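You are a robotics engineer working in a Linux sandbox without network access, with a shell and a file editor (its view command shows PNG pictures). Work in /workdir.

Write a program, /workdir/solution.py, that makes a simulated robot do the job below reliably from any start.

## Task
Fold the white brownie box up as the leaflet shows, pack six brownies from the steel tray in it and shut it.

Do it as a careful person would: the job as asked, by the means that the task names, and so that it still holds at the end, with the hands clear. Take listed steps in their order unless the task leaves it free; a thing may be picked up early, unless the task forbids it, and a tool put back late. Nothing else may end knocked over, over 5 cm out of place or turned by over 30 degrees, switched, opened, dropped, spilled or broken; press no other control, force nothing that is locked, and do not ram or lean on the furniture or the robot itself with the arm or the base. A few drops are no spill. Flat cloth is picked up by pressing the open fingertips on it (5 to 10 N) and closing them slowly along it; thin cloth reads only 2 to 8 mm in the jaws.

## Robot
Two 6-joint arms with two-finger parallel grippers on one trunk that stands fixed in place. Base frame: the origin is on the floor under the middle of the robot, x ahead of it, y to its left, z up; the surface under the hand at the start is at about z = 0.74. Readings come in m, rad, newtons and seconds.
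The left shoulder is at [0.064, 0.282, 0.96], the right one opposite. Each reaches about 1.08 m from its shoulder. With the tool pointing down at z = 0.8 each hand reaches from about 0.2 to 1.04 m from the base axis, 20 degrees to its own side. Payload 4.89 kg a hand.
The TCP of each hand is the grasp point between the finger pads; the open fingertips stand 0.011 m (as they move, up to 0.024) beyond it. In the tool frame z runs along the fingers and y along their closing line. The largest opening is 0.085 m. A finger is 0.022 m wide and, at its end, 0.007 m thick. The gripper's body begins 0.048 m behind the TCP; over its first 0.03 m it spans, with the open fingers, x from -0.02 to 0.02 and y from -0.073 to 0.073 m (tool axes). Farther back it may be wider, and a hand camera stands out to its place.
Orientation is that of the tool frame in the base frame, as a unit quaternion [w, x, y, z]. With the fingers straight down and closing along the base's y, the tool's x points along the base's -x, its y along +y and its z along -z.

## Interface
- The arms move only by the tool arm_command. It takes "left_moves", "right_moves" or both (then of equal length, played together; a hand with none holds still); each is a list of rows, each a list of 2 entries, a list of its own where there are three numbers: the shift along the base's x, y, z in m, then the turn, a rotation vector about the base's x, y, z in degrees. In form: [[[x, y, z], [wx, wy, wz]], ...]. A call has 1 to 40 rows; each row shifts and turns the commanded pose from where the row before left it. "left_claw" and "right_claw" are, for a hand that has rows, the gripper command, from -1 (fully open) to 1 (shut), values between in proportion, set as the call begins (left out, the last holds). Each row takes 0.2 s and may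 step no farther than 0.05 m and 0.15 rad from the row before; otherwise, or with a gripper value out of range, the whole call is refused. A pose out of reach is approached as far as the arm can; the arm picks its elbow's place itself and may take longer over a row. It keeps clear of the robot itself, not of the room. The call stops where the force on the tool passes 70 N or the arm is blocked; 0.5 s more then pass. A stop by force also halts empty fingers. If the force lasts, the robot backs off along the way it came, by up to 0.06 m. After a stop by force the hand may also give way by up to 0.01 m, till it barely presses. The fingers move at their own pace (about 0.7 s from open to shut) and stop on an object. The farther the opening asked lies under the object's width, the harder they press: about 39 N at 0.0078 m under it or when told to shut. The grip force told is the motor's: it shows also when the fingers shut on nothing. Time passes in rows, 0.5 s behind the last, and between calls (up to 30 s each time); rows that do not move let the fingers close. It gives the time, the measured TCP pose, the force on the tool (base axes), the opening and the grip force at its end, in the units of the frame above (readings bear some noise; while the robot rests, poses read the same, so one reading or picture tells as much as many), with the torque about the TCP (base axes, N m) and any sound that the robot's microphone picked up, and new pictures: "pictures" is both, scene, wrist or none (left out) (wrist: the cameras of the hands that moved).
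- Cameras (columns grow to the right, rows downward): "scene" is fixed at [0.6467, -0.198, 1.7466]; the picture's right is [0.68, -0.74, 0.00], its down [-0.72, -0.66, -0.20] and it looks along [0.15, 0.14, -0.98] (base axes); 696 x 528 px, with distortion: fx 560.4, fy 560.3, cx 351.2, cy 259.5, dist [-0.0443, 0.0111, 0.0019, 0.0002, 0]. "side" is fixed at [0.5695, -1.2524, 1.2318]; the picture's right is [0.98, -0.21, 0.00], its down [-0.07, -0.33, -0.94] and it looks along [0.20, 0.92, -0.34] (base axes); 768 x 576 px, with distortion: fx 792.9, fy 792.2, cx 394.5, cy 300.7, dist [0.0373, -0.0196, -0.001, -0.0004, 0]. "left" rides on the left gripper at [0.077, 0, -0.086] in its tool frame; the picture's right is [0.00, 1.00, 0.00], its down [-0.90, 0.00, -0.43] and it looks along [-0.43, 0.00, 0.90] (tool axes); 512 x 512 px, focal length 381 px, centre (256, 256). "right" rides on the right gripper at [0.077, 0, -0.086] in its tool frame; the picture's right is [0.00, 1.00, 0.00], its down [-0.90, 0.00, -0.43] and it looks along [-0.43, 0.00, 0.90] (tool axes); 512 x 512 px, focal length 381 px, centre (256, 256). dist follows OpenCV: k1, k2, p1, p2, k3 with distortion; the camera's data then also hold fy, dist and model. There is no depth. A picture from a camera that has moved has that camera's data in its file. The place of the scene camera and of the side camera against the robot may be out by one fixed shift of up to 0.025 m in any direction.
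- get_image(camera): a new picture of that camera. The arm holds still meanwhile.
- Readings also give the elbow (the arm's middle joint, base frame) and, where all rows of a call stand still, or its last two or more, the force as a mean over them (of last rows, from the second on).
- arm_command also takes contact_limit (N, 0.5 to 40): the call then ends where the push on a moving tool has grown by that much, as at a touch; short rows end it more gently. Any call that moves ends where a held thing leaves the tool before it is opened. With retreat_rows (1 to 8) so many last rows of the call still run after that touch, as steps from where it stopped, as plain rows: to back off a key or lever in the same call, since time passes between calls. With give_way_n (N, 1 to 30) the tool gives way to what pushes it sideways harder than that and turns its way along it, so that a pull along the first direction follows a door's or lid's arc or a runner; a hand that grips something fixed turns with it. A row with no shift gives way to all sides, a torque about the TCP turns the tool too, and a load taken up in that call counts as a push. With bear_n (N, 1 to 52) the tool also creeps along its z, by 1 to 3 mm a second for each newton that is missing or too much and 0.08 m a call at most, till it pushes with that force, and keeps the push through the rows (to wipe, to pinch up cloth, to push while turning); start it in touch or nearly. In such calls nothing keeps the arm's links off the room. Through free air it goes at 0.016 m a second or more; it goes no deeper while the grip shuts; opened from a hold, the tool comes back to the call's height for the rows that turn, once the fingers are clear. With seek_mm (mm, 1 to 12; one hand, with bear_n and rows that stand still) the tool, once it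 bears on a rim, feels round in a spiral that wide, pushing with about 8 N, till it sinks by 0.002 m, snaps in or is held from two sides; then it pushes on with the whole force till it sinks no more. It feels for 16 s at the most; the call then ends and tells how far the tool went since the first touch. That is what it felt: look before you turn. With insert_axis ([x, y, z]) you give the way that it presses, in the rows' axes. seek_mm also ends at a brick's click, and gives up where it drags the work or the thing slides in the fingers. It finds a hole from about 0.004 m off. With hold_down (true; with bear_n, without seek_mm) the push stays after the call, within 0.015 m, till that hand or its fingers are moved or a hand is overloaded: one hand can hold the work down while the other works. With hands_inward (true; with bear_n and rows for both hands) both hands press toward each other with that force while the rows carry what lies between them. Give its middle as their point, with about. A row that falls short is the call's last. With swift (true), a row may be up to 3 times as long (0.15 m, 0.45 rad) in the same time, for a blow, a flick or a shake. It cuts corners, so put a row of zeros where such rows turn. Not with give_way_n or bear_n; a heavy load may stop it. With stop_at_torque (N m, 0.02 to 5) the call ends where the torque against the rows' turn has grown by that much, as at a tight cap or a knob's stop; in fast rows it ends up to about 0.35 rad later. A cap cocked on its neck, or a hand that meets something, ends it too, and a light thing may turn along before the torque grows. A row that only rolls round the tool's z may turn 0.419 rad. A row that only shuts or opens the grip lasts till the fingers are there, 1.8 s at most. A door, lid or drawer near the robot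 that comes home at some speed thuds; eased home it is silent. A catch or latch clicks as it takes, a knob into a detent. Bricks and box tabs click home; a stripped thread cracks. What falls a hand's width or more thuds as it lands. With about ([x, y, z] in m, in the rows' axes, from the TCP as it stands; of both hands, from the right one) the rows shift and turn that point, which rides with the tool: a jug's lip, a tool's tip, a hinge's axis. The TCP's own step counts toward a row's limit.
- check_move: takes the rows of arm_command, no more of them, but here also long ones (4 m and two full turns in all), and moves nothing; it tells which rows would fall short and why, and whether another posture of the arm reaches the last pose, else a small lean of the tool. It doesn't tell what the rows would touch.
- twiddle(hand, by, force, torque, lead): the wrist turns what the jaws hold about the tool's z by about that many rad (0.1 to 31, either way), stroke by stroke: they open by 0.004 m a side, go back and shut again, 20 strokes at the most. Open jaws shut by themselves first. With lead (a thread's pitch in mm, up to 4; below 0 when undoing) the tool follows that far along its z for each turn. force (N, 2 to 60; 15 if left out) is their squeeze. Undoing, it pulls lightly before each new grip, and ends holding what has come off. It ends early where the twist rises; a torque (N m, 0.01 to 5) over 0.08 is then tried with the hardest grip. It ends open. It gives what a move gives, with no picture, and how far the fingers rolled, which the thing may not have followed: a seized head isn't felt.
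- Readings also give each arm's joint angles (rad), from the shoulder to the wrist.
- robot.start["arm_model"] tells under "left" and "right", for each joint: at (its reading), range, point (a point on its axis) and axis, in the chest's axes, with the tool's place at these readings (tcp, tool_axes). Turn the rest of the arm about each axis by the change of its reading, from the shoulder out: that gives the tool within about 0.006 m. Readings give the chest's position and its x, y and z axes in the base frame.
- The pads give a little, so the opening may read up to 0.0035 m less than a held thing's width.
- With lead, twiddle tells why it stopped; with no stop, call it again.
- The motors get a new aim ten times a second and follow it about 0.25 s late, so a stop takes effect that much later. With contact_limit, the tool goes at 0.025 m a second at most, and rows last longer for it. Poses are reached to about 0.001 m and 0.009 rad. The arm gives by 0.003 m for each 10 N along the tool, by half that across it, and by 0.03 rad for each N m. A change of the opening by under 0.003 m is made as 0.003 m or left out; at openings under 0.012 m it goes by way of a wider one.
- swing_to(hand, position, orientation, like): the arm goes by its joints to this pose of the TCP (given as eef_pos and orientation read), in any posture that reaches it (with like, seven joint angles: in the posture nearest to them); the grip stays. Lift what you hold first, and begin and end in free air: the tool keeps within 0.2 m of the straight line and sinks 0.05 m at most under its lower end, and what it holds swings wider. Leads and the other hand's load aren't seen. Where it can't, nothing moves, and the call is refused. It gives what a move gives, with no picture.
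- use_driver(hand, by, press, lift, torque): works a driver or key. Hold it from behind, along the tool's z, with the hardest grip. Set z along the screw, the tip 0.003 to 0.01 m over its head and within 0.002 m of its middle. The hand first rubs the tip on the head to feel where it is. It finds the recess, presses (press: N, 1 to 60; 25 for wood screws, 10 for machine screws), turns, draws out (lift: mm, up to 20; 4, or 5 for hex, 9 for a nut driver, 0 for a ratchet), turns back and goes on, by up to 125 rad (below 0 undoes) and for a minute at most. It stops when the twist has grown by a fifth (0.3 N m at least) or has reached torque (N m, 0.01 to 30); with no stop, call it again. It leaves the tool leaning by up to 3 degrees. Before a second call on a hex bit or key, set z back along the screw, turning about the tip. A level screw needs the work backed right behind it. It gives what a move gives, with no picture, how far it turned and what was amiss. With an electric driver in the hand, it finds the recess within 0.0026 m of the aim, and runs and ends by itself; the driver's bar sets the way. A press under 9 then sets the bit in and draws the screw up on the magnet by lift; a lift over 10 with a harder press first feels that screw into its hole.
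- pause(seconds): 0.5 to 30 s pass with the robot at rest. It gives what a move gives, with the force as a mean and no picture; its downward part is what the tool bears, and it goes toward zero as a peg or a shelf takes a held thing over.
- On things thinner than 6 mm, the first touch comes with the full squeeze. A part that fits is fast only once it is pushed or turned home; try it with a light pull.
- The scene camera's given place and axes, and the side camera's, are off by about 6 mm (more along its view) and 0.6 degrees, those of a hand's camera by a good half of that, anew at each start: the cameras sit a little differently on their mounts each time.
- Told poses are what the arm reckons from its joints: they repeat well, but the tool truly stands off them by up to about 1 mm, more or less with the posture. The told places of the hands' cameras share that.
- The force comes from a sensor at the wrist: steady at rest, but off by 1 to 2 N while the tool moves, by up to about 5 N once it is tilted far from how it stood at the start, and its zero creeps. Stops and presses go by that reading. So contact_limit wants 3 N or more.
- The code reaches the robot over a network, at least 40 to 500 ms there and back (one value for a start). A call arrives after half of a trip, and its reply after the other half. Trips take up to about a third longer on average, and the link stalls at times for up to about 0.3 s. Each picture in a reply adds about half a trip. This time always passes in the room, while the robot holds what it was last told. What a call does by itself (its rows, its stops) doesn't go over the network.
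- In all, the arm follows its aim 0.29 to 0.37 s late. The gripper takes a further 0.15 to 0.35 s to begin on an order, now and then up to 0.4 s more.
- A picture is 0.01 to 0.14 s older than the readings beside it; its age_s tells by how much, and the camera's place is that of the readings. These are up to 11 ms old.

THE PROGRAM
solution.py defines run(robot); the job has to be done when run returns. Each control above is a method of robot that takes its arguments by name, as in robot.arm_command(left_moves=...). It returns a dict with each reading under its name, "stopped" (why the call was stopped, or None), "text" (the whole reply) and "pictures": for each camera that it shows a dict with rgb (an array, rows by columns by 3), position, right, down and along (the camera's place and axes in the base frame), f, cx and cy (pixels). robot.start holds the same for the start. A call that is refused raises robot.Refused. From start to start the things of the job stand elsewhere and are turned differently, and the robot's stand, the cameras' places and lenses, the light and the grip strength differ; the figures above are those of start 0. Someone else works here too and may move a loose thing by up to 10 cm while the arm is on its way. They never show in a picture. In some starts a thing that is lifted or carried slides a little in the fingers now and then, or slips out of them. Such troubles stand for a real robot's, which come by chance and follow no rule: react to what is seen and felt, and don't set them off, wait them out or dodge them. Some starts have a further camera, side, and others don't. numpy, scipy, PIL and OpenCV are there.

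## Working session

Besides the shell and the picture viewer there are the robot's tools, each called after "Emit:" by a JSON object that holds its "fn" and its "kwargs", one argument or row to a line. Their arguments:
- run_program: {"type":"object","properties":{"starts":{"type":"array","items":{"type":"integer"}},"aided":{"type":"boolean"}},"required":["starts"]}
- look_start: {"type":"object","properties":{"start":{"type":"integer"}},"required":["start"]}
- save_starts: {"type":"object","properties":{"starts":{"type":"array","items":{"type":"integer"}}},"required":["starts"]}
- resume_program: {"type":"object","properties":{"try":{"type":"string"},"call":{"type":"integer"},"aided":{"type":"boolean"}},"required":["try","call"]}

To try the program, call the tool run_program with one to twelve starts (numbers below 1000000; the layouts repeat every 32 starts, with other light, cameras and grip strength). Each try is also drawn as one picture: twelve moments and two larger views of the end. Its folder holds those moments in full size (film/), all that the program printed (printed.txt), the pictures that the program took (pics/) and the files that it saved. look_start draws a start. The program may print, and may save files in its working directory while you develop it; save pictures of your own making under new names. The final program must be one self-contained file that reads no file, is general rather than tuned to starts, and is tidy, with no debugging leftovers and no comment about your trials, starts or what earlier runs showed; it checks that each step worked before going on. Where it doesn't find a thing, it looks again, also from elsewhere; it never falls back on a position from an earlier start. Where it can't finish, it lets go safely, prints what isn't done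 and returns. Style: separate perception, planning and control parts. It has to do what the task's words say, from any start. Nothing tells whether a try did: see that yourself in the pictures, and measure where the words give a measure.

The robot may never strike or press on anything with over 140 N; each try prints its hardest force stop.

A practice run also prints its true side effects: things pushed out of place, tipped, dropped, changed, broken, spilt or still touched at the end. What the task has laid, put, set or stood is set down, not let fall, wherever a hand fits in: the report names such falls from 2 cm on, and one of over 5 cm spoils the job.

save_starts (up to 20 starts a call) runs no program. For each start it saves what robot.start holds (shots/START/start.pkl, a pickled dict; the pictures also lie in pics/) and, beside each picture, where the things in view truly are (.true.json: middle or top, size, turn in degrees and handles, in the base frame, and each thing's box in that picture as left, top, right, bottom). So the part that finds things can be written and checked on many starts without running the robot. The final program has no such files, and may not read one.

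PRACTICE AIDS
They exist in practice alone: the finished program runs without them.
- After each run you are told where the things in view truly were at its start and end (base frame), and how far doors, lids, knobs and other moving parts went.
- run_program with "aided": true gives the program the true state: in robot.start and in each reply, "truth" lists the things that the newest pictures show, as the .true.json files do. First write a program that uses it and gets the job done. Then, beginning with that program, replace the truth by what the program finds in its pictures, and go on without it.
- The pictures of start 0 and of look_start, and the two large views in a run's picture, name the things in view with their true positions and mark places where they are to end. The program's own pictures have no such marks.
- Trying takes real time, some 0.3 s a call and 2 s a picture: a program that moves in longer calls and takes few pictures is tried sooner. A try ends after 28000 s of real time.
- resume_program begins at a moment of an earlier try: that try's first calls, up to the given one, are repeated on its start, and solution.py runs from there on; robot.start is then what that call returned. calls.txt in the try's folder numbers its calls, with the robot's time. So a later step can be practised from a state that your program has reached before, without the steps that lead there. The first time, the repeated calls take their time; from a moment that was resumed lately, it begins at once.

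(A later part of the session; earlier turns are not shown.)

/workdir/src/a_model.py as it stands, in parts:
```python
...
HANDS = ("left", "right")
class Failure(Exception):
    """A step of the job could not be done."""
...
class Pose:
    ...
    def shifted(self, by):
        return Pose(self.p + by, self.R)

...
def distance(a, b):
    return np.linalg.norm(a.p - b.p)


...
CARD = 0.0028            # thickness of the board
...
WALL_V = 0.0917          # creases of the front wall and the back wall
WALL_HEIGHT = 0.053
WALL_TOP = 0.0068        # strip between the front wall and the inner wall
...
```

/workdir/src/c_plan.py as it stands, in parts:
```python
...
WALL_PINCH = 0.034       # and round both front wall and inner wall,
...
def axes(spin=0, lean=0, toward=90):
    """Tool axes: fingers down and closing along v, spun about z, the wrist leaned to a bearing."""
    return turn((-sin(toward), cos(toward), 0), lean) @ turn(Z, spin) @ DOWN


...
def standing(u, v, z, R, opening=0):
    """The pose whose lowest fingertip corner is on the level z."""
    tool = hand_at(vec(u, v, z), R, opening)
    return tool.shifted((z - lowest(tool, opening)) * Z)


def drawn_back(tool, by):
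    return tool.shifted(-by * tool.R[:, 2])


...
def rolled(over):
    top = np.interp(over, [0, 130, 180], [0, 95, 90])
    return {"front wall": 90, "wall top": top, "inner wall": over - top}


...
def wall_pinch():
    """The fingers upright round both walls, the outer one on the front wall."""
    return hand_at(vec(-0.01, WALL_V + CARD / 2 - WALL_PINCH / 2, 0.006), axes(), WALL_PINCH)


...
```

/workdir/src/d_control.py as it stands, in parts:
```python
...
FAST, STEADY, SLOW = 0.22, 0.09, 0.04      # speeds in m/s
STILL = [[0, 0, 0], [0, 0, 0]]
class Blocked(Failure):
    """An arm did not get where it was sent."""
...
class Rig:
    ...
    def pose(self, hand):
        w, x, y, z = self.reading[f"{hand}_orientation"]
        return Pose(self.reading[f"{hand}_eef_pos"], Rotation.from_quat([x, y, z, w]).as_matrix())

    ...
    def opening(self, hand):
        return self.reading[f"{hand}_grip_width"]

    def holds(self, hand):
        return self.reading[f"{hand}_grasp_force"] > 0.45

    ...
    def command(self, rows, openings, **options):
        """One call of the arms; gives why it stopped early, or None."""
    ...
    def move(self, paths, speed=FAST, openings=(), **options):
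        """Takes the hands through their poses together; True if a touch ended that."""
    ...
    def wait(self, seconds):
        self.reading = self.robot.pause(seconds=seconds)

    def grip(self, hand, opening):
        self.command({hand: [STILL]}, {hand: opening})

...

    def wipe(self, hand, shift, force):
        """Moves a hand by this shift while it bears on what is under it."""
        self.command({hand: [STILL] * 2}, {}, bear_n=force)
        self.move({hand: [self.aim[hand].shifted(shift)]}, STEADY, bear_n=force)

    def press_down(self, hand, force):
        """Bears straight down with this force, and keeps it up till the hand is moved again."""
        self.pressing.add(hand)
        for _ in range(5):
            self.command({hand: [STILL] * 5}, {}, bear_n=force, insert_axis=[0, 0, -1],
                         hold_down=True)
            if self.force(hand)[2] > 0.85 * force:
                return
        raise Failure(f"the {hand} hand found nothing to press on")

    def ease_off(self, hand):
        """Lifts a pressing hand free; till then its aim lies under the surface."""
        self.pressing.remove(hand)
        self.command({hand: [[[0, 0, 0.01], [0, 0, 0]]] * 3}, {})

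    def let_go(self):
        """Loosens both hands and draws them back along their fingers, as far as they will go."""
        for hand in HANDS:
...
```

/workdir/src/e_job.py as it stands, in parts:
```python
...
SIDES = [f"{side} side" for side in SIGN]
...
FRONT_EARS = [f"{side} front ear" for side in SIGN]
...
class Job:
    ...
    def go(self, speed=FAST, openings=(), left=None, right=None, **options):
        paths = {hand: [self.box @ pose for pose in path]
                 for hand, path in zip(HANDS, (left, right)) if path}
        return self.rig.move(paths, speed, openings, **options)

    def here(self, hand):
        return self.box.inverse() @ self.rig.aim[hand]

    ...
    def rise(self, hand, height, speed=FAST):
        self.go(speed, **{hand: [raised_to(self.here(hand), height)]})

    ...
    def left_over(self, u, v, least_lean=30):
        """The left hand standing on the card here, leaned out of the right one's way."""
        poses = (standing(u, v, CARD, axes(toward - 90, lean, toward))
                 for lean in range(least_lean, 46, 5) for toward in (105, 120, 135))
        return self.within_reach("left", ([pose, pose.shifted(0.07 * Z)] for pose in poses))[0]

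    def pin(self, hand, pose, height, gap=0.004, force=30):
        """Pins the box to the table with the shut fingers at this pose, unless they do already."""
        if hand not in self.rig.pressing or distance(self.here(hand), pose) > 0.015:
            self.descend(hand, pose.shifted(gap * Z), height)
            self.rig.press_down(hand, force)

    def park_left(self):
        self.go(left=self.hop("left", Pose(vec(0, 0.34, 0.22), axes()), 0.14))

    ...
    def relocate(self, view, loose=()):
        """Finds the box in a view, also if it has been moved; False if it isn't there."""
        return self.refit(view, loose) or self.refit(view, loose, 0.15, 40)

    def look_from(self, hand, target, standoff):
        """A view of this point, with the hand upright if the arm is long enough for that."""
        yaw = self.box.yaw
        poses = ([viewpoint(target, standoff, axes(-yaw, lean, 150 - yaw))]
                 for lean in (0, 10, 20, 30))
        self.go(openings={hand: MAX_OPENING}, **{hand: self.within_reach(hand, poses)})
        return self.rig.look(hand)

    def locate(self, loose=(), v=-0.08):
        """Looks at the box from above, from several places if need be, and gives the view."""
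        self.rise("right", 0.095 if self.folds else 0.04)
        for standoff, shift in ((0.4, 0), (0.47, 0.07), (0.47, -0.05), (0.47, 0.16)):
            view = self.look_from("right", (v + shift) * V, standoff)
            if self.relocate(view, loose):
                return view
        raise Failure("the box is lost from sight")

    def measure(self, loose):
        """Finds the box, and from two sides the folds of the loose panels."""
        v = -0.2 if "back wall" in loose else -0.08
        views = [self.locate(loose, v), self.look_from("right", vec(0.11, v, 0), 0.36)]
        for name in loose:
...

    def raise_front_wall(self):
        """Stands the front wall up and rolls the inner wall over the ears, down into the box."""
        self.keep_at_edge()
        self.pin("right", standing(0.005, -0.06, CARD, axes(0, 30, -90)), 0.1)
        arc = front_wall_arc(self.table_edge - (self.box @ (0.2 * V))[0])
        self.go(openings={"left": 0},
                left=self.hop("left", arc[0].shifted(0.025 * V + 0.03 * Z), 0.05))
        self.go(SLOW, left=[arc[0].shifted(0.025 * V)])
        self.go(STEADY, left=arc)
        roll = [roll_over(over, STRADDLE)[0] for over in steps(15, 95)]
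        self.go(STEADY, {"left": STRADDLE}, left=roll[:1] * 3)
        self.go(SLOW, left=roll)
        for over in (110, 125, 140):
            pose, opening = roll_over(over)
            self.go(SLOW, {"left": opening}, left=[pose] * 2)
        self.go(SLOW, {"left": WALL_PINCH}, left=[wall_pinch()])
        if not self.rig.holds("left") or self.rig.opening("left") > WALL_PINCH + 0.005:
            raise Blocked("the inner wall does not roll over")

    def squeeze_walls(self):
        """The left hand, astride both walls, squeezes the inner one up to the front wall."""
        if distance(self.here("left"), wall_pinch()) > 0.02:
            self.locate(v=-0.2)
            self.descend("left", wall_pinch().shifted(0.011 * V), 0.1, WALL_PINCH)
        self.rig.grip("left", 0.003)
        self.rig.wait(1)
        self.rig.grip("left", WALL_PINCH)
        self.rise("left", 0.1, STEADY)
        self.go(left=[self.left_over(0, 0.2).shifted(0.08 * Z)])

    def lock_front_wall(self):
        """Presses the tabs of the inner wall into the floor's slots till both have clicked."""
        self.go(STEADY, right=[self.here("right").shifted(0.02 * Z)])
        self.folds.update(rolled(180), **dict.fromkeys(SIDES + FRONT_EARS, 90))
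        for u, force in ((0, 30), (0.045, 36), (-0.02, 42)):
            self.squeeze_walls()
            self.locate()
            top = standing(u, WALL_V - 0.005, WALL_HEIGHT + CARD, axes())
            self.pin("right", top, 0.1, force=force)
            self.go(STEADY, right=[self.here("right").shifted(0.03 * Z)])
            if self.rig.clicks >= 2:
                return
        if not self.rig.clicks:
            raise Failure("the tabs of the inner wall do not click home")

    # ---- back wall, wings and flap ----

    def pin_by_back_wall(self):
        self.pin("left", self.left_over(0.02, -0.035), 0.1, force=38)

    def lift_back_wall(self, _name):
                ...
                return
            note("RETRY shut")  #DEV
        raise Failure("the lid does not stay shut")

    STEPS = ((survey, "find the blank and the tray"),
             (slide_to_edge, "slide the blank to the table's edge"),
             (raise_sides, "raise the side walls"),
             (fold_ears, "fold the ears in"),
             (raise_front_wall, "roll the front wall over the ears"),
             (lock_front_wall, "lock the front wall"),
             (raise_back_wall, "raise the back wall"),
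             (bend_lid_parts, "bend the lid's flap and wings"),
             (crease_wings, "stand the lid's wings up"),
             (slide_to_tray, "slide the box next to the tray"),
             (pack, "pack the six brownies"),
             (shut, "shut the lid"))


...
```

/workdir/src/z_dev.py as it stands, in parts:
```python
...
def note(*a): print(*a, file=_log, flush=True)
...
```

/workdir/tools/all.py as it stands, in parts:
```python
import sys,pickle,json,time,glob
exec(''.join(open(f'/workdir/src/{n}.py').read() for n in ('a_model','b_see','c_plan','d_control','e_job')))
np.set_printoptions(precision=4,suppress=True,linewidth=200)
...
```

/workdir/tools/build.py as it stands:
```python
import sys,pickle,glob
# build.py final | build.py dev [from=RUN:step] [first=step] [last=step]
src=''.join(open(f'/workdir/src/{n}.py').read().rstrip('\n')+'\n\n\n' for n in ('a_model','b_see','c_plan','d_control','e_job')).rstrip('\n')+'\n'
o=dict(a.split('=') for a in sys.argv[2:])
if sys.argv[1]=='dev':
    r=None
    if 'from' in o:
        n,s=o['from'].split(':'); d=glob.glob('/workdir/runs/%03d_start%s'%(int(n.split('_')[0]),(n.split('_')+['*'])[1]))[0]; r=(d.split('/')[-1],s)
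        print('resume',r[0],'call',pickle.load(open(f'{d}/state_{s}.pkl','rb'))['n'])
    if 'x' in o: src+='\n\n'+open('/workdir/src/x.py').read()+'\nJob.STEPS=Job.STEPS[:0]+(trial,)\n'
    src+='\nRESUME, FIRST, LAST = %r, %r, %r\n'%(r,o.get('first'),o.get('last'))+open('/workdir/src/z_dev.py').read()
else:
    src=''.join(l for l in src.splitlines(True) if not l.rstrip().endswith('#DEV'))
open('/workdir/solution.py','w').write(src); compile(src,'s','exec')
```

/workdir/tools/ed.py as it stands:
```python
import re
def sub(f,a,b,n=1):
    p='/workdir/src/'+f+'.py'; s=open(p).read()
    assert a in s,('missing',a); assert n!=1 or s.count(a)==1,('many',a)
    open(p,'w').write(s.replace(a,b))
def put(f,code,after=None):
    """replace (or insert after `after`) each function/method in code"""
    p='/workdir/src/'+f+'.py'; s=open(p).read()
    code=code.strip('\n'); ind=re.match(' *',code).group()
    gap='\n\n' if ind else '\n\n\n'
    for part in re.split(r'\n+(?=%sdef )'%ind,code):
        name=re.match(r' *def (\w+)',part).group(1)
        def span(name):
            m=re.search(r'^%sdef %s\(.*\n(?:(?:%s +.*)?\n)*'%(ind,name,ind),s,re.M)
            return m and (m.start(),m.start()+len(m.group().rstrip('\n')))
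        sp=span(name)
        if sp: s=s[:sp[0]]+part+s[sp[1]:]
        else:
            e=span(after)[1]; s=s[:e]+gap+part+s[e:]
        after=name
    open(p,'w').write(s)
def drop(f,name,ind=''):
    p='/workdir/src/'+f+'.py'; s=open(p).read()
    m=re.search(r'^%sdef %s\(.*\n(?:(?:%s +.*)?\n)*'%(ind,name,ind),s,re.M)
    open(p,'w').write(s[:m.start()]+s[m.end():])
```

```bash
cd /workdir && cat > /tmp/e.py <<'EOF'
exec(open('/workdir/tools/ed.py').read())
put('d_control','''
    def squeeze(self, hand, thickness):
        """Shuts the fingers hard, which takes a while; True if they then hold this thickness."""
        self.grip(hand, 0.003)
        for _ in range(8):
            self.wait(1)
            if self.opening(hand) < thickness + 0.0015:
                return self.opening(hand) > thickness - 0.0015
        return False
''',after='settle')
put('d_control','''
    def wipe(self, hand, shift, force):
        """Moves a hand by this shift while it bears on what is under it."""
        self.command({hand: [STILL] * 2}, {}, bear_n=force)
        self.move({hand: [self.aim[hand].shifted(shift)]}, STEADY, bear_n=force)
        self.ease_off(hand)

    def ease_off(self, hand):
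        """Lifts a pressing hand free; till then its aim lies under the surface."""
        self.pressing.discard(hand)
        self.command({hand: [[[0, 0, 0.01], [0, 0, 0]]] * 3}, {})
        self.aim[hand] = self.pose(hand)

    def let_go(self):
        """Loosens both hands and draws them back along their fingers, as far as they will go."""
        for hand in HANDS:
            with suppress(Blocked, self.robot.Refused):
                for _ in range(4):
                    if self.holds(hand) and self.opening(hand) > 0.001:
                        self.grip(hand, self.opening(hand) + 0.015)
                self.move({hand: [drawn_back(self.pose(hand), 0.09)]}, STEADY, contact_limit=20)
''')
sub('e_job','def raise_front_wall(self):','def roll_front_wall(self):')
sub('e_job','''        self.go(SLOW, {"left": WALL_PINCH}, left=[wall_pinch()])
        if not self.rig.holds("left") or self.rig.opening("left") > WALL_PINCH + 0.005:
''','''        if self.go(SLOW, left=[wall_pinch()], contact_limit=25):
''')
drop('e_job','lock_front_wall','    ')
put('e_job','''
    def squeeze_walls(self):
        """The inner finger draws the tabs over the floor; then both squeeze the walls together."""
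        self.go(SLOW, left=[wall_pinch().shifted(0.032 * V)], contact_limit=25)
        self.go(SLOW, left=[wall_pinch().shifted(0.013 * V)])
        self.rig.ease_off("right")
        if not self.rig.squeeze("left", WALL_TOP + CARD):
            raise Blocked("the inner wall does not come up to the front wall")
        self.folds.update(rolled(180), **dict.fromkeys(SIDES + FRONT_EARS, 90))
        self.rig.grip("left", WALL_PINCH)
        self.rise("left", 0.1, STEADY)
        self.go(left=[self.left_over(0, 0.2).shifted(0.08 * Z)])

    def press_tabs(self, u, force):
        self.locate()
        top = standing(u, WALL_V - 0.005, WALL_HEIGHT + CARD, axes())
        self.pin("right", top, 0.1, force=force)
        self.go(STEADY, right=[self.here("right").shifted(0.03 * Z)])

    def fold_front_wall(self):
        """Folds the double wall till both its tabs have clicked into the floor's slots."""
        for u, force in ((0, 30), (0.045, 36), (-0.02, 42)):
            self.roll_front_wall()
            self.squeeze_walls()
            self.press_tabs(u, force)
            if self.rig.clicks >= 2:
                return
            note("RETRY tabs")  #DEV
        if not self.rig.clicks:
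            raise Failure("the tabs of the inner wall do not click home")
''')
sub('e_job','''             (raise_front_wall, "roll the front wall over the ears"),
             (lock_front_wall, "lock the front wall"),
''','''             (fold_front_wall, "roll the front wall over the ears and lock it"),
''')
put('e_job','''
    def locate(self, loose=(), v=-0.08):
        """Looks at the box from above, from several places if need be, and gives the view."""
        self.rise("right", 0.095 if self.folds else 0.04)
        before = self.box
        for standoff, shift in ((0.4, 0), (0.47, 0.07), (0.47, -0.05), (0.47, 0.16)):
            view = self.look_from("right", (v + shift) * V, standoff)
            if self.relocate(view, loose):
                if distance(self.box, before) > 0.03:
                    self.park_left()
                return view
        raise Failure("the box is lost from sight")
''')
EOF
python3 /tmp/e.py; sed -n '/---- front wall/,/---- back wall/p' src/e_job.py | tail -12; cat tools/mock.py
```

```text
        """Folds the double wall till both its tabs have clicked into the floor's slots."""
        for u, force in ((0, 30), (0.045, 36), (-0.02, 42)):
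            self.roll_front_wall()
            self.squeeze_walls()
            self.press_tabs(u, force)
            if self.rig.clicks >= 2:
                return
            note("RETRY tabs")  #DEV
        if not self.rig.clicks:
            raise Failure("the tabs of the inner wall do not click home")

    # ---- back wall, wings and flap ----
# kinematic smoke test of solution.py with stubbed perception: mock.py [layouts]
import sys,pickle,os,ast,builtins,symtable
src=open('/workdir/solution.py').read(); os.makedirs('/tmp/m',exist_ok=True); os.chdir('/tmp/m')
import re as _re
src=_re.sub(r'RESUME, FIRST, LAST = .*','RESUME = FIRST = LAST = None',src)
G={}; exec(compile(src,'solution.py','exec'),G)
def walk(t):
    for s in t.get_symbols():
        if s.is_global() and s.is_referenced() and s.get_name() not in G and t.get_name()!='top' and not hasattr(builtins,s.get_name()): print('UNDEFINED',s.get_name(),'in',t.get_name())
    for c in t.get_children(): walk(c)
walk(symtable.symtable(src,'s','exec'))
np,Pose,Rotation=G['np'],G['Pose'],G['Rotation']
L=pickle.load(open('/workdir/tools/layouts.pkl','rb'))
class Robot:
    class Refused(Exception): pass
    def __init__(s,n):
        s.start=pickle.load(open(f'/workdir/shots/{n}/start.pkl','rb')); s.start['text']=''; s.r=dict(s.start); s.r.pop('truth',0); s.t=0; s.calls=0
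        s.arms={h:G['Arm'](s.start,h) for h in G['HANDS']}; s.least={}
    def arm_command(s,**k):
        r=s.r=dict(s.r,stopped=None,text=''); s.calls+=1
        for h in G['HANDS']:
            if h+'_moves' not in k: continue
            assert 1<=len(k[h+'_moves'])<=40
            w,x,y,z=r[h+'_orientation']; R=Rotation.from_quat([x,y,z,w]); p=np.array(r[h+'_eef_pos'])
            for a,b in k[h+'_moves']:
                assert np.linalg.norm(a)<=.05 and np.linalg.norm(b)<=8.59,(a,b)
                p=p+a; R=Rotation.from_rotvec(b,degrees=True)*R
                sp=round(1000*s.arms[h].spare(Pose(p,R.as_matrix())))
                if sp<10:
                    f=sys._getframe()
                    while not(isinstance(f.f_locals.get('self'),G['Job']) and f.f_code.co_name not in('go','pin')): f=f.f_back
                    key=h[0]+':'+f.f_code.co_name; s.least[key]=min(sp,s.least.get(key,99))
            x,y,z,w=R.as_quat(); r[h+'_orientation']=[w,x,y,z]; r[h+'_eef_pos']=p
            if h+'_claw' in k: r[h+'_grip_width']=(1-k[h+'_claw'])*.0425
            r[h+'_grasp_force']=2*(0.03<r[h+'_grip_width']<.04); r[h+'_wrist_force']=[0,0,k.get('bear_n',0)]
            if 'bear_n' in k: r['text']='heard: click, click'
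            n=len(k[h+'_moves'])
            if h=='left' and h+'_claw' in k and p[2]<.78:
                if abs(r[h+'_grip_width']-G['BROWNIE_HELD'])<1e-5: s.held=min(range(6),key=lambda i:np.linalg.norm(s.br[i].p-p))
                elif getattr(s,'held',None) is not None: s.br[s.held]=Pose.flat(*(p+R.apply([0,0,.023]))[:2],.744,0); s.held=None
        s.t+=.2*n+.7; r['t']=s.t; return r
    def get_image(s,**k): s.calls+=1; return s.r
    def pause(s,seconds): s.t+=seconds; s.calls+=1; return s.r
    def check_move(s,**k): return dict(s.r,text='')
for n in [int(a) for a in sys.argv[1:]] or [8]:
    l=L[n]; rb=Robot(n); rb.br=[Pose.flat(x,y,.744,a) for x,y,a in l['br']]; seen={}
    def relocate(self,*a,**k):
        if self.tray is None: self.box=Pose.flat(*l['box'][0],l['box'][1])
        return True
    def measure(view,box,folds,name,*a):
        f=sys._getframe(); st=[]
        while f: st.append(f.f_code.co_name); least=f.f_locals.get('least') if f.f_code.co_name=='fold' else locals().get('least'); f=f.f_back
        if name=='back wall': return 90 if a[1]>80 else 28 if {'raise_back_wall','bend_lid_parts'}&set(st) else 0
        return 55 if name=='flap' or (least or 99)<60 else 90
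    G['Job'].refit=relocate; G.update(fit_box=lambda v,b,*a,**k:b,find_table_edge=lambda *a:l['edge'],measure_fold=measure,box_match=lambda *a:.9,looks_shut=lambda *a:True,sees_held_brownie=lambda *a:True,
        find_brownies=lambda v,z,c,span=.2:[] if 'is_shut' in [f.function for f in __import__('inspect').stack(0)] else list(rb.br))
    G['run'](rb); print(n,'t%.0f'%rb.t,' '.join('%s%+d'%x for x in rb.least.items()),end='; ')
if '_log' in G:
    t=open('log.txt').read().split('\n'); print('\n'+'\n'.join(x[:170] for x in t if x.startswith(('  File','Traceback')) or 'Error' in x or 'Failure' in x or 'RETRY' in x))
```

```bash
cd /workdir && python3 - <<'EOF'
p='tools/mock.py'; s=open(p).read()
s=s.replace("            r[h+'_grasp_force']=2*","            if abs(r[h+'_grip_width']-.003)<1e-5: r[h+'_grip_width']=.0093\n            r[h+'_grasp_force']=2*")
open(p,'w').write(s)
EOF
python3 tools/build.py dev && python3 tools/mock.py 3 8 9 10 11 | tail -8
```

```text
3 t544 ; 8 t549 ; 9 t545 ; 10 t545 ; 11 t545 ; 
```

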